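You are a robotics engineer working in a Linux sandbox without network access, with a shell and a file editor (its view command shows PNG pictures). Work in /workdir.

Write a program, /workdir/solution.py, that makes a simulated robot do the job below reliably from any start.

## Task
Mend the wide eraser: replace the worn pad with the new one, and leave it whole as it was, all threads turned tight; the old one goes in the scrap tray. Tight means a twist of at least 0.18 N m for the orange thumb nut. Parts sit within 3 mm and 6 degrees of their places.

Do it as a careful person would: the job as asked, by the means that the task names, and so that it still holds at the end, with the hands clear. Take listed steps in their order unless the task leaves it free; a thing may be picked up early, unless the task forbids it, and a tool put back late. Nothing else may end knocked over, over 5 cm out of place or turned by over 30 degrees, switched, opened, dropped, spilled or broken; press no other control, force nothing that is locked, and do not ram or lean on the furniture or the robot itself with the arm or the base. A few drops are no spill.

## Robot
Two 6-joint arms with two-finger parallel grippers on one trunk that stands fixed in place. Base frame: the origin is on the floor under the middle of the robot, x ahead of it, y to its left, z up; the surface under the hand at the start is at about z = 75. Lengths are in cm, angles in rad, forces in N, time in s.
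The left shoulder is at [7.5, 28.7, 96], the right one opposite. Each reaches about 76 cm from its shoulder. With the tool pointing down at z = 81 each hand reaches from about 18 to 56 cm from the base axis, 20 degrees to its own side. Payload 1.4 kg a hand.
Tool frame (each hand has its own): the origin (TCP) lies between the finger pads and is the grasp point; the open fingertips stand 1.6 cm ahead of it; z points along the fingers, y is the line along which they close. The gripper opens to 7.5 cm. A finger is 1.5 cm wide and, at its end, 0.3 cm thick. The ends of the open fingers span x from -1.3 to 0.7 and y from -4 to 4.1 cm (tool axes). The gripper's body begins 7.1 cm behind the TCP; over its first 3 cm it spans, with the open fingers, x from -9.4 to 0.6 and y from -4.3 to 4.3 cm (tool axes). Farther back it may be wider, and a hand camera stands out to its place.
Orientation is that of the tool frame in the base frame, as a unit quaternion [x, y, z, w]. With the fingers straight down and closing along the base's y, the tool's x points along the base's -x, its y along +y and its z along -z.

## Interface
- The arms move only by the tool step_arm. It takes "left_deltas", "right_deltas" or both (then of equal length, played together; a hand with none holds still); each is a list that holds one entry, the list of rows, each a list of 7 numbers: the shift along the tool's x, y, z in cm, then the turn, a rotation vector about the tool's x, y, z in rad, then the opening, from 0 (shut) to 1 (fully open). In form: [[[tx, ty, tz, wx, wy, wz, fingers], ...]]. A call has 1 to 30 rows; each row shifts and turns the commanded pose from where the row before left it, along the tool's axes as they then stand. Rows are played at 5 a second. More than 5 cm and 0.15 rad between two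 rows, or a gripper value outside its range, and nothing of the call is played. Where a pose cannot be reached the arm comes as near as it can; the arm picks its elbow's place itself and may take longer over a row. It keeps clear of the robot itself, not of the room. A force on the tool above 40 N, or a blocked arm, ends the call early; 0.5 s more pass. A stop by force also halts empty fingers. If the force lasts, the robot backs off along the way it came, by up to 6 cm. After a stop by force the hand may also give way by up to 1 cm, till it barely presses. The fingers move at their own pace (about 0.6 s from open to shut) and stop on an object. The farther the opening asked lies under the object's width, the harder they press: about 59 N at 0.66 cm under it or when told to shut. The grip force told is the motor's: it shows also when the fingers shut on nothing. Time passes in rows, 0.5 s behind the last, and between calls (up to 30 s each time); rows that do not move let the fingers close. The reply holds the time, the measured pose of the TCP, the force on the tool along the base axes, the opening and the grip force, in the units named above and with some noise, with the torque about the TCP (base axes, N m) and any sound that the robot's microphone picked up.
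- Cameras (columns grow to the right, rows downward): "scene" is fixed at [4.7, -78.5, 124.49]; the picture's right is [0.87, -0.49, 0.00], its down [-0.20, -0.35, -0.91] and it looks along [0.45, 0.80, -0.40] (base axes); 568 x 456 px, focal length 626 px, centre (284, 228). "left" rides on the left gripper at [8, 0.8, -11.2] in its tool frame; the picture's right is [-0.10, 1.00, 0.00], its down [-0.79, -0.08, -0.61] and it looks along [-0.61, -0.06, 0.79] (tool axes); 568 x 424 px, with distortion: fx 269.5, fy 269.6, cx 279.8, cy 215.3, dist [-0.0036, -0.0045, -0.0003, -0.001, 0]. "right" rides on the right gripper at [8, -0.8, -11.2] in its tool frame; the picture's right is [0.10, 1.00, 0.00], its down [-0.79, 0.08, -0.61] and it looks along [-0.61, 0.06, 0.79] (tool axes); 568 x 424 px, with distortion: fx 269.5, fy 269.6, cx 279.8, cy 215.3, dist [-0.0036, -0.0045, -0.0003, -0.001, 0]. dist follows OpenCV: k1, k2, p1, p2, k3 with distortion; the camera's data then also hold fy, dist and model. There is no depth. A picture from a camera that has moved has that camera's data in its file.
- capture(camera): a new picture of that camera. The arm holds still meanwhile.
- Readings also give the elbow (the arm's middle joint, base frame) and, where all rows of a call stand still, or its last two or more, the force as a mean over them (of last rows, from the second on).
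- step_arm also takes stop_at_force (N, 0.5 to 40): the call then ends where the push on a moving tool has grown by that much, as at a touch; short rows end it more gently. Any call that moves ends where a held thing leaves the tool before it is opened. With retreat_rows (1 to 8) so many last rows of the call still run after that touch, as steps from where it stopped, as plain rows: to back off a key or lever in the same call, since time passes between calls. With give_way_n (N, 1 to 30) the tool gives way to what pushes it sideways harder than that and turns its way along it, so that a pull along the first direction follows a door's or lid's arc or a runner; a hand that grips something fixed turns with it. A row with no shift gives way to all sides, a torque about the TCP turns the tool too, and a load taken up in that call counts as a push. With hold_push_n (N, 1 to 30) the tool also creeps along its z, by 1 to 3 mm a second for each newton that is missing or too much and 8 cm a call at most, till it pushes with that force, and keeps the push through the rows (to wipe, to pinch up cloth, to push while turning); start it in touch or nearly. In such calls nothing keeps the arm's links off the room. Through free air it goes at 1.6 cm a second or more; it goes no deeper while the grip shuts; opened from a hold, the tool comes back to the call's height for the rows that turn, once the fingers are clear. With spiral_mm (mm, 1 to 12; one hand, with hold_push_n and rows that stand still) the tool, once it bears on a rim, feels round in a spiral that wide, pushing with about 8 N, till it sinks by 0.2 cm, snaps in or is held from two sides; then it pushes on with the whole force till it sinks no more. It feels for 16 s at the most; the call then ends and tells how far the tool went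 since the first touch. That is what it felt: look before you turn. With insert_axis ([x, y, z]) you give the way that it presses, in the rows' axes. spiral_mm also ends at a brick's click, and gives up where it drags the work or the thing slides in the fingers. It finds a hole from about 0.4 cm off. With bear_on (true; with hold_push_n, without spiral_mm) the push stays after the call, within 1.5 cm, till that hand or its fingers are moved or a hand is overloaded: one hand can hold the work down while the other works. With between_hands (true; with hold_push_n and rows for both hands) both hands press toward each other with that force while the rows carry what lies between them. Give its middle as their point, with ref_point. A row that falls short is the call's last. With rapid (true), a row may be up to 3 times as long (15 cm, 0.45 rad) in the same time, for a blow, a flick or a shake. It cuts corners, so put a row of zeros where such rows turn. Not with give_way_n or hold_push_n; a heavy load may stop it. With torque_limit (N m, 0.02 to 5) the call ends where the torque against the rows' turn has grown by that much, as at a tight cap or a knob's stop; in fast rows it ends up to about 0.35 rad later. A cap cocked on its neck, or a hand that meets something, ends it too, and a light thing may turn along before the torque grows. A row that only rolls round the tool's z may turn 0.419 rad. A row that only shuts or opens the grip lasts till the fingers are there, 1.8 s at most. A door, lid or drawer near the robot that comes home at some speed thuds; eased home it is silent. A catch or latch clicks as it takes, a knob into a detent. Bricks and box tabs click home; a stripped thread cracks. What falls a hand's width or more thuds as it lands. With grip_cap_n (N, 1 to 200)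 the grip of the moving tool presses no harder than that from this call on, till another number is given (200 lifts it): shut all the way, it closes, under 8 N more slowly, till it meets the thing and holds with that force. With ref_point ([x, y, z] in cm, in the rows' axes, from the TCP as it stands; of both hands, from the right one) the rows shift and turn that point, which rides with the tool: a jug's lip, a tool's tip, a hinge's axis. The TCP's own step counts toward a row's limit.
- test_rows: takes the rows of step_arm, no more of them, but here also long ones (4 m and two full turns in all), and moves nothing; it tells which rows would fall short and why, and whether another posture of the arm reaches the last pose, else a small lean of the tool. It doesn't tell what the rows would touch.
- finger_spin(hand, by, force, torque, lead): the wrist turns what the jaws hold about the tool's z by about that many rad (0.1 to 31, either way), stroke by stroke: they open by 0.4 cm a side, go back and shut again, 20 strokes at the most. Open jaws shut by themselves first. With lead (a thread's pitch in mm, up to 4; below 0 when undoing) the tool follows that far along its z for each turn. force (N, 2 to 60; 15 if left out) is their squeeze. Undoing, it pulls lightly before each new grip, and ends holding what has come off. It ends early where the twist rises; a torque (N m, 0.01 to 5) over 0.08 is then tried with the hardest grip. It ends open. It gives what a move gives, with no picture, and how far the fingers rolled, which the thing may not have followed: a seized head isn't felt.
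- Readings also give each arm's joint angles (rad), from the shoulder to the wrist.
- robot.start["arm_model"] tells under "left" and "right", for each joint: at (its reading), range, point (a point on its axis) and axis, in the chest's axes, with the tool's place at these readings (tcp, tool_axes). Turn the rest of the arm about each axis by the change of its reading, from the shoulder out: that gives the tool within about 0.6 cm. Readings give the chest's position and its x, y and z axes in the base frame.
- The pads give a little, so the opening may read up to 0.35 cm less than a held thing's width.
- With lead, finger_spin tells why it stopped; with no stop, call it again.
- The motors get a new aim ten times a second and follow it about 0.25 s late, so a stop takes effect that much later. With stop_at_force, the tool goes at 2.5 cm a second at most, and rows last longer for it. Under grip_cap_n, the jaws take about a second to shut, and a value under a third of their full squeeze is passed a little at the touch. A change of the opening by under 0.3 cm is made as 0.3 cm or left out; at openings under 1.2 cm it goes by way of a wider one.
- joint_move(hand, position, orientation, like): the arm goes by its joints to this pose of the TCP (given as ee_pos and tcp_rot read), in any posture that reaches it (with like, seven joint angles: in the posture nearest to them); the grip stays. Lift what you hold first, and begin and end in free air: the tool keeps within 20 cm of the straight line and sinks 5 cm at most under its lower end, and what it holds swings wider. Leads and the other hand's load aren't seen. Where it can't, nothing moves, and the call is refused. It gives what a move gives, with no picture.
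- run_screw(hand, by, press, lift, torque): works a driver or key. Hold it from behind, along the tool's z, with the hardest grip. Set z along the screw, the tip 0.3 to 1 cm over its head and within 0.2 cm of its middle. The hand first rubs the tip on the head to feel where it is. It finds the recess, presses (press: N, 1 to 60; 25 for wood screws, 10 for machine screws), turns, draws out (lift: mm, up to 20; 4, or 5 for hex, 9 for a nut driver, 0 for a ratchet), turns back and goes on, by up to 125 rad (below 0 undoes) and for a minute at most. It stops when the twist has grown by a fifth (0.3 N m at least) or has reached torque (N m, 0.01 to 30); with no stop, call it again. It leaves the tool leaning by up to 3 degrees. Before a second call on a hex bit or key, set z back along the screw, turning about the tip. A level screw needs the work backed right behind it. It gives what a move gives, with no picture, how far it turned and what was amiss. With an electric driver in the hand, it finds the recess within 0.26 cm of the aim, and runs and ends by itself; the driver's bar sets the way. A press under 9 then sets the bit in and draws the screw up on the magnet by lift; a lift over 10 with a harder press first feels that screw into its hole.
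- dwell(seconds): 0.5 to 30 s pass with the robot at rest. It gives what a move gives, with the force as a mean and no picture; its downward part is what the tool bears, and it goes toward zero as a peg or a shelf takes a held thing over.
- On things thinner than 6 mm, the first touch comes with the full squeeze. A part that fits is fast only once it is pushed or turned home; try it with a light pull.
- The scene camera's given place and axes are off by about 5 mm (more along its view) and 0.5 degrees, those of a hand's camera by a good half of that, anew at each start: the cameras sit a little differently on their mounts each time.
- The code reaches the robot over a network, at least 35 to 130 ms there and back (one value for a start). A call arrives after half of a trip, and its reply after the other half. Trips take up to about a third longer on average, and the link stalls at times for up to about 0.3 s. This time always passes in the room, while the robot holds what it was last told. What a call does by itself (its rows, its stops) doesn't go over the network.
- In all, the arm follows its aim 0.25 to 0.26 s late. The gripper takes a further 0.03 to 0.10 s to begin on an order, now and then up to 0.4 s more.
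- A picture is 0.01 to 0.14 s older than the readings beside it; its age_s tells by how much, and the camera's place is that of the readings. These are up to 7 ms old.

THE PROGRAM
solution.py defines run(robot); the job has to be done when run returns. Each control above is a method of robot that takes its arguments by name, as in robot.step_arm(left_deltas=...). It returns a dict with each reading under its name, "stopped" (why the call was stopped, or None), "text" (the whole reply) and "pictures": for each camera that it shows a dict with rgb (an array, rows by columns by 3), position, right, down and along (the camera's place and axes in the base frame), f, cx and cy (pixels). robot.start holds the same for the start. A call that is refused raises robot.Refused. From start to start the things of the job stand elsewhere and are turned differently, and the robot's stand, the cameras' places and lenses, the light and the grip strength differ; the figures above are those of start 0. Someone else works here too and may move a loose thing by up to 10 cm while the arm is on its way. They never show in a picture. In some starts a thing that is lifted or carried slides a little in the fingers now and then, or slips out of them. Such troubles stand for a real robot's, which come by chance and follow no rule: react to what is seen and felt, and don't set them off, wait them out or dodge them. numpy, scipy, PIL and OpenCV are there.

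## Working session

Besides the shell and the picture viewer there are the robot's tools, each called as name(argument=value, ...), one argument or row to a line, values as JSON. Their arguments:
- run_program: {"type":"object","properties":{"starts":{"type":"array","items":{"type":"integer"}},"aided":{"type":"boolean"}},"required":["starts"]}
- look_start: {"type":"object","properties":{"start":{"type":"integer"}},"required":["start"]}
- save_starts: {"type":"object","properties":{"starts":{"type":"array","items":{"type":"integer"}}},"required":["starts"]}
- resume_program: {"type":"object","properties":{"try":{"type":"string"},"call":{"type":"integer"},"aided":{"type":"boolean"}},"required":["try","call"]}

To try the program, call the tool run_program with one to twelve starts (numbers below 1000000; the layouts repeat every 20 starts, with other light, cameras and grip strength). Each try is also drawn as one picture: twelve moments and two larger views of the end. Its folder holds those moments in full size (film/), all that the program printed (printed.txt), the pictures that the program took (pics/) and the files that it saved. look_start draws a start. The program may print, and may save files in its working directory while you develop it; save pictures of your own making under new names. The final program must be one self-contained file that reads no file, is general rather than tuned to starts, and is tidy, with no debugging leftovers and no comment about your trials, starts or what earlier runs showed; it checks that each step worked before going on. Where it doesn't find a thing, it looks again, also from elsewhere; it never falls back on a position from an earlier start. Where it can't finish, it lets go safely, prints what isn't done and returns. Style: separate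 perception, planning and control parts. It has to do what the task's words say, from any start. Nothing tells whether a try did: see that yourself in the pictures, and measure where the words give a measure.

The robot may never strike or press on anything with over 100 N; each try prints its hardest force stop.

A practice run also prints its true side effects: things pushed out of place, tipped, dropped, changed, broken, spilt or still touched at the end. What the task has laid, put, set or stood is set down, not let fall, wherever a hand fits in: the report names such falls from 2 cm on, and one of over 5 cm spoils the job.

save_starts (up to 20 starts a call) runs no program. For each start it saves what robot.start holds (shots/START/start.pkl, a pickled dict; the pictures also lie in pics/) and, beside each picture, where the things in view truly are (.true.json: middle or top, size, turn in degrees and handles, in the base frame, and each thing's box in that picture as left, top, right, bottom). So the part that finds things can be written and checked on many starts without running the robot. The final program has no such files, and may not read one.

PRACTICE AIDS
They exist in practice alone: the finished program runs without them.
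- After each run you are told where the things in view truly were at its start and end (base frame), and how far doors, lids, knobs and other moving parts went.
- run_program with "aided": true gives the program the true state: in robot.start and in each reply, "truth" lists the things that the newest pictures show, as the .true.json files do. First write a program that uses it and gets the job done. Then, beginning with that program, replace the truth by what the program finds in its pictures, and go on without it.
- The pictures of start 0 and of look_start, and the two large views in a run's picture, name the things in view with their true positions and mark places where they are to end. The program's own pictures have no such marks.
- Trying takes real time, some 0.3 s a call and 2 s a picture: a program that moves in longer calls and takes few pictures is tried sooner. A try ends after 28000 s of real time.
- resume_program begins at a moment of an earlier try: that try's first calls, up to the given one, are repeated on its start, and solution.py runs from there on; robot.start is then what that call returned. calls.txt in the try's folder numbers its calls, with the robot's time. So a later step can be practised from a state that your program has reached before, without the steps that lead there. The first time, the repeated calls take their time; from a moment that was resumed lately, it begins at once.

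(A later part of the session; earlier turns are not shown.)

```bash
cd /workdir/src; cat g_plan.py h_control.py
```

```text
# ======================================================================================
# Planning: room for the hands
# ======================================================================================

DOWN = np.diag([-1.0, 1.0, -1.0])
TILTS = (0.0, 0.17, 0.33, 0.48, 0.62, -0.17, -0.33)
JOINT_STIFFNESS = np.array([80.0, 80.0, 80.0, 10.0, 10.0, 10.0])
PRESS = 20.0
FINGERTIPS = np.array([(0.64, 0.0, 1.57), (-0.45, 0.0, 1.57)])
HAND_BALLS = np.array([(-0.5, 2.2, -0.7, 2.7), (8.4, 0.0, -13.0, 2.6), (-8.1, 3.3, -6.8, 3.0),
                       (-0.3, 3.6, -5.7, 2.7), (-3.3, 2.3, -5.2, 3.8)])
PLINTH, FOOT_RADIUS, FOOT_TOP = (14.9, 42.4, 85.8), 4.9, 101.4


def facing(heading, tilt=0.0):
    """The tool's axes with the fingers down and the camera behind them, then tilted to point along heading."""
    return rot(Z * heading) @ rot(-Y * tilt) @ DOWN


def heading_of(tool):
    return np.arctan2(-tool[0, 1], tool[1, 1])


def bearing_of(side, point):
    way = point - arm_base(side)
    return np.arctan2(way[1], way[0])


def grip_on(kind, heading, tilt):
    """The tool's pose in the frame of a thing that it grips."""
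    axes = facing(heading, tilt)
    pinch = axes @ [0.1 + 0.5 * tilt, 0.0, 1.2]
    return pose((-pinch[0], -pinch[1], kind.tip_height - (FINGERTIPS @ axes[2]).min()), axes)


def opening_for(kind):
    return min(kind.across + 2.1, FULL_OPENING)


@functools.lru_cache(maxsize=None)
def hand_points(opening):
    """Points on the underside of the fingers, the gripper's body and the camera, in the tool's frame."""
    points = []
    for z in (1.57, 1.0, 0.35, -0.4, -1.2, -2.0, -3.0, -4.0, -5.5):
        wing = np.interp(z, (-5.5, -1.55, 0.35, 1.57), (-5.6, -2.8, -1.56, -0.45))
        thick = np.interp(z, (-5.5, -0.95, 1.57), (2.4, 0.7, 0.3))
        points += [(x, side * (opening / 2 + y), z) for x in np.linspace(wing, 0.7, 3) for y in (0, thick) for side in (1, -1)]
    points += itertools.product(np.linspace(-9.4, 0.8, 7), np.linspace(-4.5, 4.5, 6), [-6.9])
    points += itertools.product((5.5, 8.0, 10.5), (-2.8, 0.0, 2.8), (-9.6, -13.0))
    return np.array(points)


def underside(kind):
    """Points on the lower edges of a thing."""
    length, width = np.array(kind.size[:2]) / 2
    if kind.round:
        return length * Cylinder.fan(10)
    corners = np.array([(length, width, 0), (-length, width, 0), (-length, -width, 0), (length, -width, 0)])
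    return np.vstack([corners, *(along_line(a, b, 0.9)[0] for a, b in zip(corners, np.roll(corners, 1, axis=0)))])


class Terrain:
    """A map of how high things stand, each widened by spare.

    Beside the board it rises, most steeply behind it, to keep the hands off what stands there."""

    STEP, CORNER = 0.25, np.array([-4.0, -72.0])
    CELLS = CORNER + STEP * np.mgrid[:576, :352][::-1].transpose(1, 2, 0)

    def __init__(self, bodies, board, spare):
        self.heights = np.full(self.CELLS.shape[:2], BOARD_Z, np.float32)
        for solids, placed in bodies:
            for solid in solids:
                layer = np.zeros_like(self.heights)
                self.paint(layer, apply(placed, solid.corners), np.max)
                for hollow in solid.hollows:
                    self.paint(layer, apply(placed, hollow.corners), np.min)
                np.maximum(self.heights, layer, out=self.heights)
        reach = 2 * round(spare / self.STEP) + 1
        self.heights = cv2.dilate(self.heights, cv2.getStructuringElement(cv2.MORPH_ELLIPSE, (reach, reach)))
        if board is not None:
            along, across = np.moveaxis((self.CELLS - board[:2, 3]) @ board[:2, :2], -1, 0)
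            behind = across * np.sign(board[0, 1]) - BOARD_SIZE[1] / 2
            aside = np.maximum(np.abs(along) - BOARD_SIZE[0] / 2, np.abs(across) - BOARD_SIZE[1] / 2)
            rise = np.maximum(np.minimum(1.7 * (behind - 2), 28), np.minimum(0.6 * (aside - 2), 10))
            self.heights = np.maximum(self.heights, BOARD_Z + rise)

    def paint(self, layer, corners, pick):
        cells = np.round((corners[:, :2] - self.CORNER) / self.STEP).astype(np.int32)
        cv2.fillConvexPoly(layer, cv2.convexHull(cells), float(pick(corners[:, 2])))

    def headroom(self, poses, points):
        """For each pose, how far the lowest of points that ride on it is over what stands below."""
        moved = apply(poses, points)
        cells = np.clip(np.round((moved[..., :2] - self.CORNER) / self.STEP), 0, np.array(self.heights.shape[::-1]) - 1).astype(int)
        return (moved[..., 2] - self.heights[cells[..., 1], cells[..., 0]]).min(axis=-1)


def body_clearance(tools):
    """How far the hand, taken as a few balls, stays from the robot's plinth and the feet of its arms."""
    balls = np.vstack([HAND_BALLS, HAND_BALLS * [1, -1, 1, 1]])
    x, y, z = np.moveaxis(apply(tools, balls[:, :3]), -1, 0)
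    plinth = np.stack([x - PLINTH[0], np.abs(y) - PLINTH[1], z - PLINTH[2]])
    foot = np.stack([np.hypot(x - arm_base("left")[0], np.abs(y) - arm_base("left")[1]) - FOOT_RADIUS, z - FOOT_TOP])
    gaps = [norm(np.maximum(past, 0), axis=0) + np.minimum(past.max(axis=0), 0) for past in (plinth, foot)]
    return (np.minimum(*gaps) - balls[:, 3]).min(axis=-1)


def joint_slack(joints):
    return np.minimum(joints - JOINT_RANGE[:, 0], JOINT_RANGE[:, 1] - joints).min(axis=-1)


def pressing(side, joints, force):
    """The joint angles to ask for, so that the soft arm at joints bears straight down with a force."""
    drops = [(tool_at(side, joints + step) @ PINCH - tool_at(side, joints) @ PINCH)[2, 3] for step in 1e-5 * np.eye(6)]
    return joints - force * np.array(drops) / 1e-3 / JOINT_STIFFNESS


# ======================================================================================
# Planning: which hand does what, and along which way
# ======================================================================================


@dataclass
class Move:
    """A hand, its grip on a thing, and the pose to which it brings the thing."""
    side: str
    grip: np.ndarray
    goal: np.ndarray


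@dataclass
class Sweep:
    """The headings between which a hand can turn a nut."""
    side: str
    tilt: float
    low: float
    high: float


@dataclass
class Goals:
    """Poses that a thing may be brought to, with what speaks against each."""
    poses: np.ndarray
    costs: np.ndarray


class Planner:
    def __init__(self, world):
        self.world = world
        self.reserved = []

    def terrain(self, spare, *without, extra=()):
        return Terrain([*self.world.bodies(without, hands=False), *extra], self.world.board, spare)

    def strain(self, side, tools):
        """What speaks against each tool pose; infinite where the arm cannot take it."""
        joints, spare = self.world.estimate.true_joints(side, tools)
        slack = np.min([joint_slack(joints), spare / 6, body_clearance(tools) / 12], axis=0)
        cost = 0.03 / np.maximum(slack, 0.01) + 0.1 * np.abs(joints[..., 5]) + (np.maximum(spare - 24, 0) / 12) ** 2
        return np.where(slack > 0.04, cost, np.inf)

    def joints(self, side, tool):
        """The joint readings for a true tool pose; where the wrist lacks range the tool leans outward."""
        for _ in range(15):
            joints, spare = self.world.estimate.true_joints(side, tool)
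            lack = max(joints[3] - JOINT_RANGE[3, 1] + 0.025, (0.2 - spare) / 10)
            if lack < 0.002:
                break
            axis = rot(Z * bearing_of(side, place_of(tool))) @ -Y
            tool = pose(place_of(tool), rot(axis * min(0.4 * lack, 0.08)) @ tool[:3, :3])
        return np.clip(joints, JOINT_RANGE[:, 0] + 0.02, JOINT_RANGE[:, 1] - 0.02)

    def glide(self, side, start, end, step, swing=0.12):
        """Poses from start to end, straight in space and turning the way that the wrist can."""
        change = joints_for(side, end)[0] - joints_for(side, start)[0]
        turned = SIDES[side] * (change[5] - change[0])
        turned += wrap(heading_of(end) - heading_of(start) - turned)
        lean = rotvec((rot(Z * turned) @ start[:3, :3]).T @ end[:3, :3])
        way = place_of(end) - place_of(start)
        count = int(np.ceil(max(norm(way) / step, (abs(turned) + norm(lean)) / swing, 1e-6)))
        return np.array([pose(place_of(start) + s * way, rot(Z * s * turned) @ start[:3, :3] @ rot(s * lean))
                         for s in np.linspace(0, 1, count + 1)])

    def route(self, side, end, opening):
        """Poses that take the hand over all that stands on its way; what it carries is kept low."""
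        start, load = self.world.tool(side), self.world.held_by(side)
        points = hand_points(round(opening, 1))
        if load:
            points = np.vstack([points, apply(load.placed, underside(load.kind))])
        line = self.glide(side, start, end, 1.3 if load else 3.5, 0.1 if load else 0.25)
        for _ in range(3):
            line[1:-1, 0, 3] += np.maximum(1.0 - body_clearance(line[1:-1]), 0)
        needed = (1.3 if load else 1.5) - self.terrain(1.3 if load else 2.5).headroom(line, points)
        if not load:
            needed = np.maximum(needed, BOARD_Z + 7.0 - apply(line, points)[..., 2].min(axis=1))
        heights = np.pad(line[:, 2, 3] + needed, 1, "edge")
        heights = np.max([heights[:-2], heights[1:-1], heights[2:], line[:, 2, 3] * (not load)], axis=0)
        heights = np.minimum(np.maximum.accumulate(np.maximum(heights, [start[2, 3]] + [0] * (len(line) - 1))),
                             np.maximum.accumulate(np.maximum(heights[::-1], [end[2, 3]] + [0] * (len(line) - 1)))[::-1])
        line[:, 2, 3] = heights
        corners = [start, *line, end]
        return [tool for a, b in zip(corners, corners[1:]) if norm(a - b) > 0.01
                for tool in self.glide(side, a, b, 1.6 if load else 3.8, 0.3)[1:]]

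    def rest_pose(self, side):
        return pose((23.0, 39.0 * SIDES[side], 100.0), facing(0.3 * SIDES[side]))

    def viewpoints(self, point, distance, sides):
        """Hands and poses from which a point shows clear of the fingers, the easiest first."""
        terrain, options = self.terrain(3.0), []
        for side, swing, tilt in itertools.product(sides, np.arange(-1.6, 1.7, 0.4), (0.0, 0.2, 0.4, -0.2)):
            axes = facing(bearing_of(side, point) + swing, tilt)
            tool = pose(point - axes @ apply(self.world.mounts[side], distance * unit(np.array([0, -0.3, 1])))[0], axes)
            tool[2, 3] = max(tool[2, 3], BOARD_Z + 10.0)
            cost = self.strain(side, tool) + abs(tilt)
            if np.isfinite(cost) and terrain.headroom(tool, hand_points(FULL_OPENING)) > 2.0:
                options.append((cost, side, tool))
        return [option[1:] for option in sorted(options, key=lambda option: option[0])]

    def sweeps(self, nut):
        """Ways to turn a nut, those with the longest strokes first."""
        stud, terrain, options = place_of(self.world.eraser @ nut.seat), self.terrain(0.3, nut), []
        for side, tilt in itertools.product(SIDES, TILTS):
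            headings = bearing_of(side, stud) + np.arange(-2.3, 2.35, 0.1)
            tools = np.array([pose(stud) @ grip_on(NUT, heading, tilt) for heading in headings])
            costs = self.strain(side, tools) + self.strain(side, raised(tools, 2.0))
            joints = self.world.estimate.true_joints(side, tools)[0]
            pressed = np.array([pressing(side, angles, PRESS) for angles in joints])
            usable = np.isfinite(costs) & (terrain.headroom(tools, hand_points(4.4)) > 0) & (joint_slack(pressed) > 0.03)
            run = longest_run(usable & (body_clearance(np.array([tool_at(side, angles) for angles in pressed])) > 0.5))[1:-1]
            if len(run) > 6:
                low, high = headings[run[[0, -1]]]
                options.append((4 / (high - low) + 2 * abs(tilt) + 0.5 * np.median(costs[run]), Sweep(side, tilt, low, high)))
        return [sweep for _, sweep in sorted(options, key=lambda option: option[0])]

    def effort(self, side, kind, tools, terrain):
        """What speaks against taking up or letting go of a thing with the tool at each of tools."""
        costs = self.strain(side, tools) + 0.5 * self.strain(side, raised(tools, 4.5))
        for opening in (kind.across, opening_for(kind)):
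            usable = np.flatnonzero(np.isfinite(costs))
            costs[usable[terrain.headroom(tools[usable], hand_points(opening)) < -0.03]] = np.inf
        return costs

    @staticmethod
    def grips(kind, tilt):
        step = np.pi / 2 if kind.crosswise else kind.symmetry
        return np.array([grip_on(kind, heading, tilt) for heading in np.arange(0, 2 * np.pi - 0.01, step)])

    def moves(self, thing, goals):
        """Ways to bring a thing to one of goals, the easiest first."""
        start, terrain, options = self.world.pose_of(thing), self.terrain(0.35, thing), []
        if thing.holder in SIDES:
            takes = [(0.0, thing.holder, inv(thing.placed))]
        else:
            takes = []
            for side, tilt in itertools.product(SIDES, TILTS):
                grips = self.grips(thing.kind, tilt)
                costs = self.effort(side, thing.kind, start @ grips, terrain) + 2 * abs(tilt) + (tilt < 0) * 0.3
                costs += [0.4 * (thing.kind.width_in(grip) != thing.kind.across) for grip in grips]
                takes += [(costs[k], side, grips[k]) for k in np.argsort(costs)[:3] if np.isfinite(costs[k])]
        for cost, side, grip in takes:
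            costs = cost + goals.costs + self.effort(side, thing.kind, goals.poses @ grip, terrain)
            costs += 0.05 * np.arccos(np.clip(goals.poses[:, :3, 0] @ start[:3, 0], -1, 1))
            options += [(costs[k], Move(side, grip, goals.poses[k])) for k in np.argsort(costs)[:3] if np.isfinite(costs[k])]
        return [move for _, move in sorted(options, key=lambda option: option[0])]

    def seat_goals(self, thing):
        yaws = [0.0] if thing.kind is FRAME else np.arange(0, 2 * np.pi - 0.01, thing.kind.symmetry)
        poses = np.array([self.world.eraser @ thing.seat @ turn(Z * yaw) for yaw in yaws])
        return Goals(poses, np.zeros(len(poses)))

    def tray_goals(self):
        spots = list(itertools.product((-2.0, 0.0, 2.0), (-1.5, 0.0, 1.5), [TRAY_FLOOR], np.arange(12) * np.pi / 6))
        return Goals(np.array([self.world.tray.placed @ flat(*spot) for spot in spots]), 0.25 * norm(np.array(spots)[:, :2], axis=1))

    def parking_goals(self, thing, within=16.0):
        """Free places on the board near a thing."""
        start, kind = self.world.pose_of(thing), thing.kind
        steps = np.arange(-within, within + 0.1, within / 8)
        yaws = np.arange(-0.9, 1.0, 0.3) if kind is FRAME else np.arange(-6, 6) * np.pi / 6
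        turned = np.array([flat(*start[:2, 3], BOARD_Z, yaw_of(start) + yaw) for yaw in yaws])
        shifts = np.array([shift(x, y) for x, y in itertools.product(steps, steps)])
        poses = (shifts[:, None] @ turned).reshape(-1, 4, 4)
        costs = 0.06 * norm(shifts[:, :2, 3], axis=1)[:, None] + (0.8 if kind is FRAME else 0.0) * np.abs(yaws)
        reserved = self.reserved if kind is not FRAME else ()
        free = self.terrain(1.4 if kind is FRAME else 2.4, thing, extra=reserved).headroom(poses, underside(kind)) > -0.1
        free &= self.world.over_edge(apply(poses, underside(kind))).max(axis=1) < (-1.0 if kind is FRAME else -3.0)
        for pad in (other for other in self.world.things if other is not thing and other.holder == "board"):
            if pad.kind in (NEW_PAD, WORN_PAD):
                free &= norm(apply(poses, underside(kind))[..., :2] - pad.placed[:2, 3], axis=-1).min(axis=1) > 5.0
        return Goals(poses[free], costs.ravel()[free])

    def relay_goals(self, thing, goals):
        """Places on the board from which some hand can bring a thing on to goals."""
        places, terrain = self.parking_goals(thing, 28.0), self.terrain(0.35, thing)
        onward = np.full(len(places.poses), np.inf)
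        for side, tilt in itertools.product(SIDES, TILTS[:4]):
            for grip in self.grips(thing.kind, tilt)[::6 if thing.kind.round else 1]:
                last = (goals.costs + self.effort(side, thing.kind, goals.poses @ grip, terrain)).min() + 2 * tilt
                if np.isfinite(last):
                    onward = np.minimum(onward, last + self.effort(side, thing.kind, places.poses @ grip, terrain))
        return Goals(places.poses, 0.3 * places.costs + onward)

    def reserve_for(self, thing):
        """Keep a parking place free for a thing that comes off later."""
        self.reserved = [(thing.kind.solids(), move.goal) for move in self.moves(thing, self.parking_goals(thing))[:1]]


def longest_run(flags):
    """The indices of the longest unbroken series of true flags."""
    runs = [list(group) for flag, group in itertools.groupby(range(len(flags)), lambda k: bool(flags[k])) if flag]
    return np.array(max(runs, key=len, default=[]), int)


# ======================================================================================
# Control: one arm
# ======================================================================================


class Setback(Exception):
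    """A step did not work out; it may be tried anew."""


class Arm:
    """Moves one hand to poses that it is truly to have.

    A slight shake of the joints frees them from their friction, so that they end where they are sent."""

    SHAKE = np.array([0.6, 1.0, -0.8, 0.8, 0.8, 0.8]) / 1000
    SETTLING = (9, -9, 7, -5, 0)

    def __init__(self, planner, side):
        self.planner, self.world, self.link, self.side = planner, planner.world, planner.world.link, side
        self.aim, self.jaws = self.link.reading(side), FULL_OPENING
        self.fell_short = False

    @property
    def tool(self):
        return self.world.tool(self.side)

    @property
    def opening(self):
        return self.link.read(self.side, "opening")

    def joints(self, tool):
        return self.planner.joints(self.side, tool)

    def miss(self, tool):
        return norm(place_of(self.tool @ PINCH) - place_of(tool @ PINCH))

    def rows(self, steps, stretch):
        """Rows for steps, which are joint angles (None to stay) with an opening, and the pose they end at."""
        rows, last = [], self.aim
        for joints, jaws in steps:
            end = last if joints is None else tool_at(self.side, joints)
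            twist = to_twist(inv(last) @ end)
            count = int(max(norm(twist[:3]) / 4.9, norm(twist[3:]) / 0.145) / stretch) + 1
            poses = [between(last, end, k / count) for k in range(count + 1)]
            rows += [[*to_twist(inv(a) @ b).round(6).tolist(), jaws / FULL_OPENING] for a, b in zip(poses, poses[1:])]
            last = end
        return rows, last

    def reaches(self, angles):
        """For each of some sets of joint angles, whether the robot finds nothing of itself in the way."""
        lead = np.linspace(joints_for(self.side, self.aim)[0], angles[0], 5)[1:-1]
        rows, _ = self.rows([(joints, self.jaws) for joints in [*lead, *angles]], 100)
        short = re.search(r"fall short: row ([\d, ]+)", self.link.ask("test_rows", **{f"{self.side}_deltas": [rows]}))
        numbers = re.findall(r"\d+", short[1]) if short else []
        return np.array([str(len(lead) + k + 1) not in numbers for k in range(len(angles))])

    def can_take(self, tool):
        return self.reaches([self.joints(raised(tool, height)) for height in (2.0, -0.7)]).all()

    def play(self, steps, **options):
        """Command steps; tells whether they ran to their end without meeting the torque limit."""
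        rows, self.aim = self.rows(steps, 3 if options.get("rapid") else 1)
        self.fell_short = False
        for first in range(0, len(rows), 30):
            reply = self.link.call("step_arm", **{f"{self.side}_deltas": [rows[first:first + 30]]}, **options)
            self.fell_short = "out of reach" in reply["text"]
            if reply["stopped"] or self.fell_short:
                self.aim = self.link.reading(self.side)
                break
        self.jaws = steps[-1][1]
        self.check_hold()
        if reply["stopped"] and "torque" not in reply["stopped"]:
            raise Setback(f"the {self.side} hand was stopped: {reply['stopped']}")
        return not reply["stopped"]

    def check_hold(self):
        thing = self.world.held_by(self.side)
        if thing and (self.opening < 0.6 * thing.kind.across or "left the tool" in (self.link.reply["stopped"] or "")):
            self.world.lose(thing)
            raise Setback(f"the {thing.kind.name} slipped out of the fingers")

    def follow(self, path, shakes, jaws=None):
        """Go along poses with a shake for each; shakes that are left over are done at the last pose."""
        angles = [self.joints(tool) for tool in path]
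        angles += angles[-1:] * (len(shakes) - len(path))
        openings = [self.jaws if jaws is None or k < len(path) // 2 else jaws for k in range(len(angles))]
        self.play([(joints + shake * self.SHAKE, opening) for joints, shake, opening in zip(angles, shakes, openings)])

    def recentre(self):
        """In free air, what is left between command and reading is mostly an error of the command."""
        reading = self.link.reading(self.side)
        self.aim = between(self.aim, reading, 0.6 if norm(place_of(self.aim) - place_of(reading)) < 0.25 else 0.85)

    def travel(self, end, jaws=None):
        """Go through free air, over all that stands in the way."""
        for _ in range(2):
            path = self.planner.route(self.side, end, max(self.opening, jaws or 0)) or [end]
            self.follow(path, [0] * len(path) + list(self.SETTLING), jaws)
            self.recentre()
            if not self.fell_short or self.miss(end) < 1.0:
                return
        raise Setback(f"the {self.side} hand cannot reach where it should")

    def settle(self, end, step=0.8):
        """Go straight to a pose nearby, in free air."""
        path = self.planner.glide(self.side, self.tool, end, step)[1:]
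        self.follow(path, [5 * (-1) ** k for k in range(len(path) - 1, 0, -1)] + list(self.SETTLING))
        self.recentre()

    def creep(self, end, step=0.4):
        """Go straight and slowly toward a pose that may lie a little beyond what the hand meets."""
        path = self.planner.glide(self.side, self.tool, end, step)[1:]
        self.follow(path, [6 * (-1) ** k for k in range(len(path), 0, -1)] + [5, -3, 0])

    def rise(self, height):
        path = self.planner.glide(self.side, self.tool, raised(self.tool, height), 1.2)[1:]
        self.follow(path, [0] * len(path))

    def set_jaws(self, opening, squeeze=200.0):
        self.play([(None, opening)], grip_cap_n=squeeze)

    def rest(self):
        if self.miss(self.planner.rest_pose(self.side)) > 5:
            self.travel(self.planner.rest_pose(self.side), FULL_OPENING)
```

```bash
cd /workdir/src; cat i_skills.py j_nuts.py k_job.py
```

```text
# ======================================================================================
# Control: looking for things, taking them up and putting them down
# ======================================================================================

HOVER = 4.5
PECKS = np.array([(0, 0), (1, 0), (-1, 0), (0, 1), (0, -1), (2, 0), (-2, 0), (1.3, 1.3), (-1.3, -1.3), (1.3, -1.3), (-1.3, 1.3)])


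class Handler:
    """Handles the things with both hands, and looks before and after each step."""

    def __init__(self, world):
        self.world, self.planner = world, Planner(world)
        self.arms = {side: Arm(self.planner, side) for side in SIDES}

    def use(self, side):
        """One arm, once the other is out of its way."""
        for other in self.arms.values():
            if other.side != side:
                other.rest()
        return self.arms[side]

    def viewings(self, point, distance, count):
        """Take pictures of a point from up to count different sides, and pause after each."""
        used, laden = [], [side for side in SIDES if self.world.held_by(side)]
        for side, tool in self.planner.viewpoints(point, distance, laden or SIDES):
            if len(used) < count and all(abs(wrap(heading_of(tool) - heading)) > 0.7 for heading in used):
                arm = self.use(side)
                if arm.can_take(tool):
                    used.append(heading_of(tool))
                    arm.travel(tool, None if laden else FULL_OPENING)
                    self.world.look(side)
                    yield

    def shows(self, thing):
        """Whether the newest picture shows a thing, or with BODY the eraser; what it shows is taken in."""
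        if thing is BODY or thing.holder == "eraser":
            return self.world.eraser_in_view
        return self.world.follow(thing)

    def find(self, thing):
        """Look for a thing where it last was, and then all over the board."""
        last = self.world.eraser if thing is BODY else thing.placed
        spots = [] if last is None else [(np.array([*last[:2, 3], BOARD_Z]), 24.0, 2)]
        spots += [(apply(self.world.board, (along, 0, 0))[0], 32.0, 2) for along in (-12, 12, -28, 28, 0)]
        for spot in spots:
            if any(self.shows(thing) for _ in self.viewings(*spot)):
                return
        raise Setback(f"the {(thing if thing is BODY else thing.kind).name} is nowhere to be seen")

    def sight(self, arm, thing):
        """Look at a thing that should be in view."""
        self.world.look(arm.side)
        if self.shows(thing):
            return
        if thing is BODY or thing.holder == "eraser":
            self.world.eraser_known = False
            raise Setback("the eraser is not where it was")
        self.world.lose(thing)
        raise Setback(f"the {thing.kind.name} is not where it was")

    def hover(self, arm, thing, tool_for, jaws=None):
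        """Bring the hand to a pose that is tied to a thing, and look whether that is still where it was."""
        planned = tool_for()
        arm.travel(planned, jaws)
        self.sight(arm, thing)
        change = to_twist(inv(planned) @ tool_for())
        if norm(change[:3]) > 2.5 or norm(change[3:]) > 0.2:
            raise Setback("a thing lies elsewhere than was planned for")

    def align(self, arm, thing, tool_for, within, tries):
        for _ in range(tries):
            if arm.miss(tool_for()) < within:
                return
            arm.settle(tool_for())
            self.sight(arm, thing)

    def choose(self, thing, goals):
        """The easiest way to bring a thing to one of goals that the robot can take, or None."""
        for move in self.planner.moves(thing, goals)[:12]:
            arm = self.use(move.side)
            if arm.can_take(self.world.pose_of(thing) @ move.grip) and arm.can_take(move.goal @ move.grip):
                return move
        return None

    def pick(self, thing, move):
        arm, kind = self.use(move.side), thing.kind

        def grip(height=0.0):
            return raised(self.world.pose_of(thing) @ move.grip, height)

        self.hover(arm, thing, lambda: grip(HOVER), opening_for(kind))
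        self.align(arm, thing, lambda: grip(HOVER), 0.6, 2)
        self.align(arm, thing, grip, 0.11, 3)
        lift = 1.5 if thing.holder == "board" else max(self.entry(thing) - thing.placed[2, 3], 1.0) + 1.2
        arm.set_jaws(0.0, kind.squeeze)
        if not -0.45 < arm.opening - kind.width_in(move.grip) < 0.25:
            arm.set_jaws(opening_for(kind))
            raise Setback(f"the fingers did not get the {kind.name}")
        self.world.grasped(thing, move.side, move.grip)
        self.world.look(move.side)
        self.world.estimate.loosen_eraser(0.1, 0.008)
        arm.creep(raised(arm.tool, lift))
        self.world.look(move.side)

    def let_go(self, arm, thing, holder, placed, doubt=None):
        thing.put(holder, placed, doubt)
        arm.set_jaws(opening_for(thing.kind))
        arm.rise(HOVER)

    def put(self, thing, move, base=None):
        """Set the held thing down on the board, or in base."""
        arm = self.arms[move.side]
        within_base = move.goal if base is None else inv(base.placed) @ move.goal

        def tool(height):
            return raised((within_base if base is None else base.placed @ within_base) @ inv(thing.placed), height)

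        if base is None:
            arm.travel(tool(1.4))
            self.world.look(move.side)
        else:
            self.hover(arm, base, lambda: tool(HOVER))
        arm.creep(tool(-0.4 if base is None else -0.7), 0.5)
        landed = self.world.pose_of(thing)
        self.let_go(arm, thing, "board", flat(*landed[:2, 3], move.goal[2, 3], yaw_of(landed)), ON_BOARD)
        self.world.look(move.side)
        if not self.world.follow(thing):
            self.world.lose(thing)

    @staticmethod
    def entry(thing):
        """The height over the eraser's underside at which a part first meets what takes it."""
        return FRAME_SEAT if thing.kind in (NEW_PAD, WORN_PAD) else STUD_TOP

    def insert(self, thing, move):
        """Lower the held part into its seat; where it lands on the rim it is lifted and tried a little aside."""
        arm, world, entry = self.arms[move.side], self.world, self.entry(thing)
        seat = NUT_FREE if thing.kind is NUT else thing.seat[2, 3]
        yaw = yaw_of(inv(world.eraser) @ move.goal)
        yaw = yaw if thing.kind.round else np.pi * round(yaw / np.pi)

        def tool(height, aside=(0, 0)):
            aimed = world.eraser @ flat(thing.seat[0, 3], 0, height, yaw) @ inv(thing.placed)
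            return pose(rot(Z * heading_of(aimed)) @ [*aside, 0]) @ aimed

        def height():
            return (inv(world.eraser) @ world.pose_of(thing))[2, 3]

        self.hover(arm, BODY, lambda: tool(STUD_TOP + 1.2))
        self.align(arm, BODY, lambda: tool(STUD_TOP + 0.6), 0.07, 2)
        for aside in PECKS * (0.11 if entry < STUD_TOP else 0.17):
            self.align(arm, BODY, lambda: tool(entry + 0.55, aside), 0.05, 3)
            for depth in sorted({max(entry - 1.1, seat - 0.45), seat - 0.45}, reverse=True):
                if height() > depth + 0.5:
                    arm.creep(tool(depth, aside), 0.35)
                if height() > depth + 0.68:
                    break
            world.estimate.loosen_eraser(0.1, 0.008)
            self.sight(arm, BODY)
            if height() < seat + 0.22:
                return self.let_go(arm, thing, "eraser", shift(thing.seat[0, 3], 0, seat))
            arm.creep(raised(arm.tool, entry + 0.8 - height()))
            world.estimate.loosen_eraser(0.1, 0.008)
            self.sight(arm, BODY)
        raise Setback(f"the {thing.kind.name} did not go into its seat")

    def sits(self, thing):
        """Whether a part is seen in its place on the eraser; if it lies askew, that is noted."""
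        off = self.world.offset_from_seat(thing)
        if not is_slight(off):
            for _ in self.viewings(place_of(self.world.pose_of(thing)), 19.0, 2):
                again = self.world.offset_from_seat(thing)
                off = off if again is None else again
                if is_slight(off):
                    break
        if off is None:
            self.world.lose(thing)
        elif not is_slight(off):
            thing.placed = thing.placed @ off
        return is_slight(off)


def is_slight(off):
    return off is not None and norm(off[:2, 3]) < 0.28 and abs(off[2, 3]) < 0.22 and tilt_of(off) < 0.09


# ======================================================================================
# Control: turning the nuts
# ======================================================================================

TURNS_TO_FREE = (NUT_FREE - NUT_SEAT) / THREAD_PITCH
TWIST_AIM, TWIST_ENOUGH = 0.27, 0.21
WRIST_DRAG = 0.16
NUT_JAWS, NUT_PINCH = 4.4, 2.2


class Spanner:
    """Turns one nut with one hand, stroke by stroke.

    Wherever the nut resists, the hand bears down on it so that the eraser does not turn along."""

    def __init__(self, handler, nut):
        self.handler, self.world, self.nut = handler, handler.world, nut
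        self.sweep = self.arm = None
        self.choose_sweep(SIDES)
        for share in (0.85, 0.5, 0.15):
            heading = self.sweep.low + share * (self.sweep.high - self.sweep.low)
            handler.hover(self.arm, nut, lambda: self.tool(heading, HOVER), NUT_JAWS)
        self.choose_sweep([self.arm.side])

    def choose_sweep(self, sides):
        for self.sweep in self.handler.planner.sweeps(self.nut):
            if self.sweep.side in sides:
                self.arm = self.handler.use(self.sweep.side)
                headings = np.linspace(self.sweep.low - 0.1, self.sweep.high + 0.1, 24)
                clear = [self.arm.reaches([self.joints(heading, press) for heading in headings]) for press in (0, 1.15 * PRESS)]
                run = headings[longest_run(clear[0] & clear[1])]
                if len(run) and run[-1] - run[0] > 0.8:
                    self.sweep.low, self.sweep.high = run[0] + 0.1, run[-1] - 0.1
                    return
        raise Setback("no hand can turn the nut")

    def tool(self, heading, height=0.0):
        return pose(place_of(self.world.pose_of(self.nut)) + Z * height) @ grip_on(NUT, heading, self.sweep.tilt)

    def joints(self, heading, press=0.0):
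        return pressing(self.arm.side, self.arm.joints(self.tool(heading)), press)

    def arc(self, start, end, step):
        return np.linspace(start, end, int(np.ceil(abs(end - start) / step)) + 1)[1:]

    def come_down(self, heading):
        self.handler.hover(self.arm, self.nut, lambda: self.tool(heading, 2.5), NUT_JAWS)
        self.handler.align(self.arm, self.nut, lambda: self.tool(heading), 0.11, 3)

    def note_turn(self, by):
        height = np.clip(self.nut.placed[2, 3] + THREAD_PITCH * by / (2 * np.pi), NUT_SEAT, NUT_FREE)
        self.nut.placed = shift(self.nut.seat[0, 3], 0, height)

    def swing_back(self, start, end):
        """Open, roll the hand from one heading to another, and see where the eraser is now."""
        back = [self.joints(heading) for heading in self.arc(start, end, 0.38)] or [self.joints(end)]
        back += [back[-1] + shake * Arm.SHAKE for shake in Arm.SETTLING]
        self.arm.play([(None, NUT_JAWS), *((joints, NUT_JAWS) for joints in back)], rapid=True)
        self.arm.recentre()
        self.world.estimate.loosen_eraser(0.2, 0.02)
        self.handler.sight(self.arm, self.nut)
        self.handler.align(self.arm, self.nut, lambda: self.tool(end), 0.25, 2)

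    def spin(self, by):
        """Turn the loose nut in quick strokes; the hand begins at the sweep's near end."""
        start, far = (self.sweep.low, self.sweep.high) if by > 0 else (self.sweep.high, self.sweep.low)
        count = int(np.ceil(by / (far - start)))
        for _ in range(count):
            end, press = start + by / count, 0.0 if by > 0 else 3.0
            stroke = [self.joints(heading, press) for heading in self.arc(start, end, 0.38)]
            self.arm.play([(joints, NUT_PINCH) for joints in [None, *stroke, self.joints(end)]], rapid=True)
            if self.arm.fell_short or abs(self.arm.opening - NUT.across) > 0.45:
                self.arm.set_jaws(NUT_JAWS)
                raise Setback("a stroke at the nut went amiss")
            self.note_turn(end - start)
            self.swing_back(end, start)

    def bear_down(self, heading, press):
        self.arm.set_jaws(0.0)
        if abs(self.arm.opening - NUT.across) > 0.45:
            self.arm.set_jaws(NUT_JAWS)
            raise Setback("the fingers did not get the nut")
        self.arm.play([(self.joints(heading, share * press), 0.0) for share in (0.3, 0.6, 0.85, 1.0)])

    def turn_pressed(self, start, end, press):
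        """Returns the twist that the wrist then exerts, from how far it lags behind its command."""
        self.arm.play([(self.joints(heading, press), 0.0) for heading in self.arc(start, end, 0.11)])
        side, reading = self.arm.side, self.world.link.reading(self.arm.side)
        if self.arm.fell_short:
            self.arm.aim = tool_at(side, pressing(side, joints_for(side, reading)[0], press))
            self.ease(press)
            self.arm.set_jaws(NUT_JAWS)
            raise Setback("a stroke at the nut went amiss")
        self.note_turn(end - start)
        lag = joints_for(side, self.arm.aim)[0] - joints_for(side, reading)[0]
        held = pressing(side, joints_for(side, reading)[0], press) - joints_for(side, reading)[0]
        return -SIDES[side] * (lag - held)[5] * JOINT_STIFFNESS[5] / -self.arm.tool[2, 2]

    def ease(self, press):
        """Take twist and weight off the nut; returns the heading at which the hand then stands."""
        joints = joints_for(self.arm.side, self.world.link.reading(self.arm.side))[0]
        self.arm.play([(pressing(self.arm.side, joints, share * press), 0.0) for share in (1.0, 0.6, 0.3, 0.0, -0.1)])
        middle = (self.sweep.low + self.sweep.high) / 2
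        return middle + wrap(heading_of(self.arm.tool) - middle)

    def undo(self):
        low, high = self.sweep.low, self.sweep.high
        self.come_down(low)
        turns_left = (NUT_FREE - self.nut.placed[2, 3]) / THREAD_PITCH
        for _ in range(int(np.ceil(0.8 / (high - low))) if turns_left > TURNS_TO_FREE - 0.2 else 0):
            self.bear_down(low, 0.8 * PRESS)
            self.turn_pressed(low, min(low + 1.0, high), 0.8 * PRESS)
            self.swing_back(self.ease(0.8 * PRESS), low)
        self.spin(2 * np.pi * (turns_left + 0.6))
        self.arm.rise(2.5)

    def do_up(self):
        """Run the nut down and tighten it; returns the twist that it has taken."""
        self.come_down(self.sweep.high)
        turns_left = (self.nut.placed[2, 3] - NUT_SEAT) / THREAD_PITCH
        if turns_left > 1.2:
            self.spin(-2 * np.pi * (turns_left - 1.0))
        twist = self.tighten(PRESS)
        self.arm.rise(HOVER)
        return twist

    def tighten(self, press):
        """Turn on in short steps till the twist has risen enough over the wrist's own drag."""
        drags, twist, seated_for, turned = [], 0.0, 0.0, 0.0
        while twist < TWIST_AIM and seated_for < 0.75 and turned < 6 * np.pi:
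            heading = self.sweep.high
            self.bear_down(heading, press)
            while twist < TWIST_AIM and seated_for < 0.75 and heading > self.sweep.low + 0.02:
                step = min(0.07 if twist > 0.08 else 0.22, heading - self.sweep.low)
                drags.append(-self.turn_pressed(heading, heading - step, press))
                twist = drags[-1] - min(np.median(drags), WRIST_DRAG)
                seated_for = seated_for + step if twist > 0.08 else 0.0
                heading, turned = heading - step, turned + step
            heading = self.ease(press)
            self.swing_back(heading, self.sweep.high if twist < TWIST_AIM else heading)
        return twist


# ======================================================================================
# The job
# ======================================================================================

ATTEMPTS = 7


class Job:
    """Takes the eraser apart, changes the pad and builds it up again."""

    def __init__(self, robot):
        self.world = World(Link(robot))
        self.handler = Handler(self.world)
        self.planner = self.handler.planner

    def steps(self):
        world, ends = self.world, ("first", "second")
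        steps = [("find the eraser, the new pad and the tray", self.survey)]
        for end, nut, washer in zip(ends, world.nuts, world.washers):
            steps += [(f"undo the {end} nut", self.undo, nut), (f"take off the {end} nut", self.park, nut),
                      (f"take off the {end} washer", self.park, washer)]
        steps += [("take off the frame", self.park, world.frame), ("put the worn pad in the scrap tray", self.scrap),
                  ("seat the new pad", self.seat, world.new_pad), ("check the outer pads", self.check_outer_pads),
                  ("put on the frame", self.seat, world.frame)]
        for end, nut, washer in list(zip(ends, world.nuts, world.washers))[::-1]:
            steps += [(f"put on the {end} washer", self.seat, washer), (f"put on the {end} nut", self.seat, nut),
                      (f"tighten the {end} nut", self.tighten, nut)]
        return steps + [("check the mended eraser", self.inspect)]

    def run(self):
        steps = self.steps()
        while steps and self.persist(*steps[0]):
            steps.pop(0)
        self.leave()
        print("Not done: " + "; ".join(step[0] for step in steps) if steps else "The eraser is mended.")

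    def persist(self, name, step, *arguments):
        for _ in range(ATTEMPTS):
            try:
                step(*arguments)
                return True
            except (Setback, self.world.link.robot.Refused) as setback:
                print(f"While trying to {name}: {setback}.")
        return False

    def find_lost(self):
        if not self.world.eraser_known:
            self.handler.find(BODY)
        for thing in self.world.things:
            if thing.holder is None:
                self.handler.find(thing)

    def survey(self):
        world = self.world
        for camera in (*SIDES, "scene"):
            world.look(camera)
            world.map_board()
            for thing in (world.tray, world.new_pad):
                if world.eraser_known and thing.holder is None:
                    world.follow(thing)
        if not world.eraser_known:
            self.handler.find(BODY)
        for thing in (world.new_pad, world.tray):
            thing.doubt = JUST_FOUND
            self.handler.find(thing)
            world.map_board()
        self.planner.reserve_for(world.frame)

    def undo(self, nut):
        self.find_lost()
        Spanner(self.handler, nut).undo()
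        self.world.look(self.world.eye)
        off = self.world.offset_from_seat(nut)
        if off is not None and off[2, 3] < -0.25:
            nut.placed = raised(nut.placed, max(off[2, 3], NUT_SEAT - NUT_FREE))
            raise Setback("the nut has not risen")

    def take_up(self, thing, goals_for):
        """Get a thing into a hand that can bring it to one of its goals, by way of the board if need be."""
        for _ in range(3):
            self.find_lost()
            goals = goals_for(thing)
            move = self.handler.choose(thing, goals)
            stopover = None if move else self.handler.choose(thing, self.planner.relay_goals(thing, goals))
            if not move and not stopover:
                break
            if thing.holder not in SIDES:
                self.handler.pick(thing, move or stopover)
            if move:
                return move
            self.handler.put(thing, stopover)
        raise Setback(f"no hand can bring the {thing.kind.name} to its place")

    def park(self, thing):
        self.find_lost()
        if thing.holder != "board":
            self.handler.put(thing, self.take_up(thing, self.planner.parking_goals))

    def scrap(self):
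        world, pad = self.world, self.world.worn_pad
        self.find_lost()
        if not world.in_tray(pad):
            self.handler.put(pad, self.take_up(pad, lambda _: self.planner.tray_goals()), world.tray)
        if not world.in_tray(pad):
            raise Setback("the worn pad is not seen in the tray")

    def seat(self, thing):
        self.handler.insert(thing, self.take_up(thing, self.planner.seat_goals))
        self.world.look(self.world.eye)
        if not self.handler.sits(thing):
            raise Setback(f"the {thing.kind.name} does not sit right")

    def check_outer_pads(self):
        for pad in self.world.outer_pads:
            if pad.holder != "eraser" or not self.handler.sits(pad):
                self.seat(pad)

    def tighten(self, nut):
        self.find_lost()
        twist = Spanner(self.handler, nut).do_up()
        self.world.look(self.world.eye)
        off = self.world.offset_from_seat(nut)
        if off is not None and off[2, 3] > 0.25:
            nut.placed = raised(nut.placed, min(off[2, 3], NUT_FREE - NUT_SEAT))
            raise Setback("the nut has not gone down")
        if twist < TWIST_ENOUGH:
            raise Setback(f"the nut has taken only {twist:.2f} N m")
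        nut.seated()

    def inspect(self):
        world = self.world
        unseen = [*world.nuts, world.frame, world.new_pad, *world.outer_pads]
        for part in (world.new_pad, *world.nuts):
            for _ in self.handler.viewings(place_of(world.pose_of(part)), 19.0, 2):
                unseen = [thing for thing in unseen if not is_slight(world.offset_from_seat(thing))]
                if not unseen:
                    return
        raise Setback(f"the {unseen[0].kind.name} is not seen in its place")

    def leave(self):
        """Set down what a hand still holds, and take both hands away."""
        for side, arm in self.handler.arms.items():
            thing = self.world.held_by(side)
            if thing:
                self.persist(f"set down the {thing.kind.name}", self.park, thing)
            self.persist(f"take the {side} hand away", arm.rest)


def run(robot):
    Job(robot).run()
```

```bash
cd /workdir/dev; cat tail.py full.py dry.py lg2.py build.py sub.py
```

```text
# ---------------------------------------------------------------- development tail
import os, pickle, sys, time, traceback
np.set_printoptions(precision=2, suppress=True, linewidth=200)
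START = int(os.getcwd().split('start')[-1].split('_')[0]) if 'start' in os.getcwd() else -1
_LOG = None
def say(*a):
    print(*a, file=_LOG, flush=True)
class Proxy:
    def __init__(s, robot):
        global _LOG
        _LOG = open('log.txt', 'w')
        s._r = robot; s.start = robot.start; s.Refused = robot.Refused; s.f = open('log.pkl', 'wb'); s.n = -1; s.truth = robot.start.get('truth'); s.t = 0
        s.keep('start', {}, robot.start)
    def keep(s, name, k, r):
        s.n += 1
        q = dict(r)
        if 'pictures' in q:
            q['pictures'] = {c: {**P, 'rgb': cv2.imencode('.png', P['rgb'], [cv2.IMWRITE_PNG_COMPRESSION, 1])[1]} for c, P in r['pictures'].items()}
        pickle.dump((name, k, q), s.f); s.f.flush()
    def note(s, name, data):
        pickle.dump((name, s.n, data), s.f); s.f.flush()
    def __getattr__(s, name):
        def f(**k):
            r = getattr(s._r, name)(**k)
            if r.get('truth'): s.truth = r['truth']
            s.t = r.get('t', s.t)
            s.keep(name, k, r)
            if name != 'capture':
                notes = [l for l in r['text'].split('\n') if not l.startswith(('t:', 'chest', 'left_', 'right_', 'left joints', 'right joints'))]
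                if notes and (name != 'test_rows' or 'short' in r['text']): say('  #%d %s:' % (s.n, name), ' | '.join(notes)[:400])
            return r
        return f
    def things(s, name): return [t for t in s.truth or () if t['name'] == name and 'centre' in t]
def snapshot(w):
    return dict(x=w.estimate.state.copy(), P=w.estimate.doubt.copy(), last=dict(w.estimate.last_seen), things=[(t.holder, t.placed, t.doubt) for t in w.things],
                board=w.board, known=w.eraser_known, tints=dict(w.tints), mounts=dict(w.mounts),
                reply={k: v for k, v in w.link.reply.items() if k not in ('pictures', 'truth', 'arm_model')})
_study = World.study
def study(w, camera, picture):
    r = w.link.robot
    r.note('before', snapshot(w)); t0 = time.process_time(); w._fits = []
    _study(w, camera, picture)
    r.note('after', snapshot(w))
    b = r.things('wide eraser body'); E = w.eraser
    say('  #%d t%.0f look %s %s E %.2f %.2f %.1f' % (r.n, r.t, camera, w.eraser_in_view, E[0, 3], E[1, 3], np.degrees(yaw_of(E))),
        'true', b and (b[0]['centre'][:2], b[0]['yaw']), ' '.join(w._fits[:5]), 'cpu %.1f' % (time.process_time() - t0))
World.study = study
_match = World.match
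def match(w, *a, **k):
    m = _match(w, *a, **k)
    getattr(w, '_fits', []).append('%.2f/%d' % (m.fit.score, m.fit.support))
    return m
World.match = match
NAMES = {'nut': 'orange thumb nut', 'washer': 'thick brass washer', 'frame': 'pad frame', 'new pad': 'new pad', 'worn pad': 'worn pad', 'scrap tray': 'scrap tray'}
def truth_of(w, thing):
    r = w.link.robot; T = r.things(NAMES[thing.kind.name]) + (r.things('outer felt pad') if thing.kind is NEW_PAD else [])
    if not T or thing.placed is None: return None
    p = place_of(w.pose_of(thing)); t = min(T, key=lambda t: norm(np.array(t['centre'][:2]) - p[:2])); b = r.things('wide eraser body')
    s = 'true %s yaw %s tilt %s z %.1f' % (t['centre'][:2], t['yaw'], t['tilt'], t['foot_top_z'][0] - BOARD_Z)
    if b:
        y = np.radians(b[0]['yaw']); y = yaw_of(w.eraser) + wrap(y - yaw_of(w.eraser), np.pi)
        s += ' rel %s' % apply(inv(flat(*b[0]['centre'][:2], 0, y)), t['centre'])[0, :2]
    return s
def where(w, thing):
    if thing.placed is None: return 'nowhere'
    P = w.pose_of(thing); rel = inv(w.eraser) @ P
    return '%s est %s rel %s yaw %.1f tilt %.1f %s' % (thing.holder, place_of(P)[:2], place_of(rel), np.degrees(yaw_of(rel)), np.degrees(tilt_of(rel)), truth_of(w, thing))
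def traced(cls, name, before=None, after=None):
    f = getattr(cls, name)
    def g(s, *a, **k):
        if before: say(before(s, *a, **k))
        r = f(s, *a, **k)
        if after:
            m = after(s, r, *a, **k)
            if m: say(m)
        return r
    setattr(cls, name, g)
def mv(m): return '%s tilt %.2f hd %.2f goal %s' % (m.side, np.arccos(-m.grip[2, 2]), heading_of(m.goal @ m.grip), place_of(m.goal))
traced(Job, 'persist', lambda s, name, *a: '== #%d t%.0f %s' % (s.world.link.robot.n, s.world.link.robot.t, name))
traced(Handler, 'pick', lambda s, t, m: ' pick %s %s' % (t.kind.name, mv(m)), lambda s, r, t, m: ' picked o %.2f %s' % (s.arms[m.side].opening, where(s.world, t)))
traced(Handler, 'put', None, lambda s, r, t, *a: ' put %s' % where(s.world, t))
traced(Handler, 'insert', None, lambda s, r, t, *a: ' inserted')
traced(Handler, 'find', lambda s, t: ' find %s' % (t if t is BODY else t.kind).name)
traced(World, 'follow', None, lambda s, r, t: '   follow %s %s %s | %s' % (t.kind.name, r, ' '.join(s._fits[-3:]), where(s, t)))
traced(World, 'offset_from_seat', None, lambda s, r, t: '   offset %s %s %s %s' % (t.kind.name, s._fits[-1], None if r is None else to_twist(r), truth_of(s, t)))
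traced(World, 'study', None, lambda s, r, c, p: s.held_by(c) and '     held %s' % where(s, s.held_by(c)))
traced(Spanner, 'choose_sweep', None, lambda s, r, *a: ' %s %.2f %.2f..%.2f' % (s.sweep.side, s.sweep.tilt, s.sweep.low, s.sweep.high))
traced(Spanner, 'turn_pressed', None, lambda s, r, a, b, p: '   pressed %.2f->%.2f twist %.3f T %.2f F %.0f' % (a, b, r, s.world.link.read(s.arm.side, 'torque')[2], s.world.link.read(s.arm.side, 'wrist_force')[2]))
traced(Spanner, 'tighten', None, lambda s, r, p: ' TWIST %.3f' % r)
traced(Arm, 'creep', None, lambda s, r, e, *a: '   #%d crept miss %s F %s' % (s.link.robot.n, place_of(s.tool) - place_of(e), s.link.read(s.side, 'wrist_force')))
_print = print
def print(*a, **k):
    _print(*a, **k)
    if 'file' not in k: say('!!', *a)
def run(robot):
    robot = Proxy(robot)
    try: Job(robot).run()
    except Exception: say(traceback.format_exc()); _print(traceback.format_exc()[-400:])
from plan import *
class Dry:
    class Refused(Exception): pass
    def __init__(s,start):
        s.start=start;s.T={h:read_tool(start,h) for h in SIDES};s.op={h:7.5 for h in SIDES};s.t=0;s.n=0;s.pics=0;s.job=None
    def reply(s):
        r=dict(stopped=None,text='',t=s.t)
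        for h in SIDES: r[h+'_ee_pos']=place_of(s.T[h]);r[h+'_tcp_rot']=Rotation.from_matrix(s.T[h][:3,:3]).as_quat();r[h+'_opening']=s.op[h]
        return r
    def step_arm(s,rapid=False,grip_cap_n=None,**k):
        (key,(rows,)),=k.items();h=key.split('_')[0];assert 1<=len(rows)<=30;s.n+=1;s.t+=.6+.2*len(rows)
        for r in rows:
            m=3 if rapid else 1;assert norm(r[:3])<=5*m and norm(r[3:6])<=.15*m and 0<=r[6]<=1,r
            s.T[h]=s.T[h]@from_twist(np.array(r[:6]));w=s.job.world
            q=joints_for(h,s.T[h]);assert joint_slack(q[0])>-.03 and q[1]>-.3,(h,q)
            near=[t for t in w.things if t.holder and t.kind.across and norm(place_of(w.pose_of(t))+Z*.5-place_of(s.T[h]@PINCH))<4.5]
            t=w.held_by(h) or min(near,key=lambda t:norm(place_of(w.pose_of(t))+Z*(t.kind.tip_height+.5)-place_of(s.T[h]@PINCH)),default=None)
            s.op[h]=max(7.5*r[6],t.kind.width_in(inv(w.pose_of(t))@s.T[h])-.1 if t else 0)
        return s.reply()
    def test_rows(s,**k):
        (key,(rows,)),=k.items();assert len(rows)<=30;a=np.array(rows);assert norm(a[:,:3],axis=1).sum()<400 and norm(a[:,3:6],axis=1).sum()<12.5;s.n+=1
        return dict(text='every row is in reach')
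def look(w,c): w.eye=c;w.eraser_in_view=True;w.link.robot.pics+=1
World.look=look;World.follow=lambda w,t:True;World.map_board=lambda w:None;World.offset_from_seat=lambda w,t:np.eye(4)
Spanner.tighten=lambda s,p,o=Spanner.tighten:(o(s,p),.3)[1]
_tp=Spanner.turn_pressed
def tp(s,a,b,p):
    _tp(s,a,b,p);s.acc=getattr(s,'acc',0)+a-b;return -(.1+max(0,s.acc-6)*.6)
Spanner.turn_pressed=tp
for n in map(int,sys.argv[1:]):
    w=truthworld(n);r=Dry(w.link.robot.start);t0=time.time();j=Job(r);r.job=j;w.link=j.world.link;j.world.__dict__.update(w.__dict__);j.run();print(n,'t %.0f calls %d pics %d cpu %.0f'%(r.t,r.n,r.pics,time.time()-t0),flush=True)
from lg import *
def loadlog(n,s):
    L=[];S={};f=open(glob.glob('/workdir/runs/%03d_start%d/log.pkl'%(n,s))[0],'rb')
    while True:
        try: e=pickle.load(f)
        except Exception: break
        if isinstance(e[1],int): S.setdefault((e[0],e[1]),[]).append(e[2])
        else: L.append(e)
    return L,S
def picture(L,i,cam=None):
    P=L[i][2]['pictures'];cam=cam or list(P)[0];return cam,{**P[cam],'rgb':cv2.imdecode(P[cam]['rgb'],1)}
class Fake:
    def __init__(s,L): s.start={**L[0][2],'pictures':{c:picture(L,0,c)[1] for c in L[0][2]['pictures']}}
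def restore(w,sn):
    w.estimate.state,w.estimate.doubt,w.estimate.last_seen=sn['x'].copy(),sn['P'].copy(),dict(sn['last'])
    for t,a in zip(w.things,sn['things']): t.put(*a)
    w.board,w.eraser_known,w.tints,w.mounts,w.link.reply=sn['board'],sn['known'],dict(sn['tints']),dict(sn['mounts']),sn['reply']
    return w
def sheet(L,idx,cols,scale=1,crop=None,out='/workdir/v/a.png'):
    ims=[]
    for i in idx:
        if i>=len(L) or L[i][0]!='capture': continue
        cam,P=picture(L,i);im=P['rgb'][:,:,::-1];im=cv2.convertScaleAbs(im,alpha=100/im.mean())
        if crop: im=im[crop[1]:crop[3],crop[0]:crop[2]]
        ims.append(lab(cv2.resize(im,None,fx=scale,fy=scale,interpolation=cv2.INTER_CUBIC if scale>=1 else cv2.INTER_AREA),'%d %s'%(i,cam)))
    mont(ims,cols,out)
def truths(L,i,name): return [t for t in L[i][2].get('truth',()) if t['name']==name and 'centre' in t]
import glob,sys
src=''.join(open(f).read() for f in sorted(glob.glob('/workdir/src/[a-z]_*.py')))
for f in sys.argv[1:]: src+=open('/workdir/dev/'+f).read()
compile(src,'solution.py','exec')
open('/workdir/solution.py','w').write(src);print(len(src.split('\n')),'lines')
def sub(p,a,b):
    p='/workdir/src/'+p;s=open(p).read();assert s.count(a)==1,(p,a,s.count(a));open(p,'w').write(s.replace(a,b))
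```

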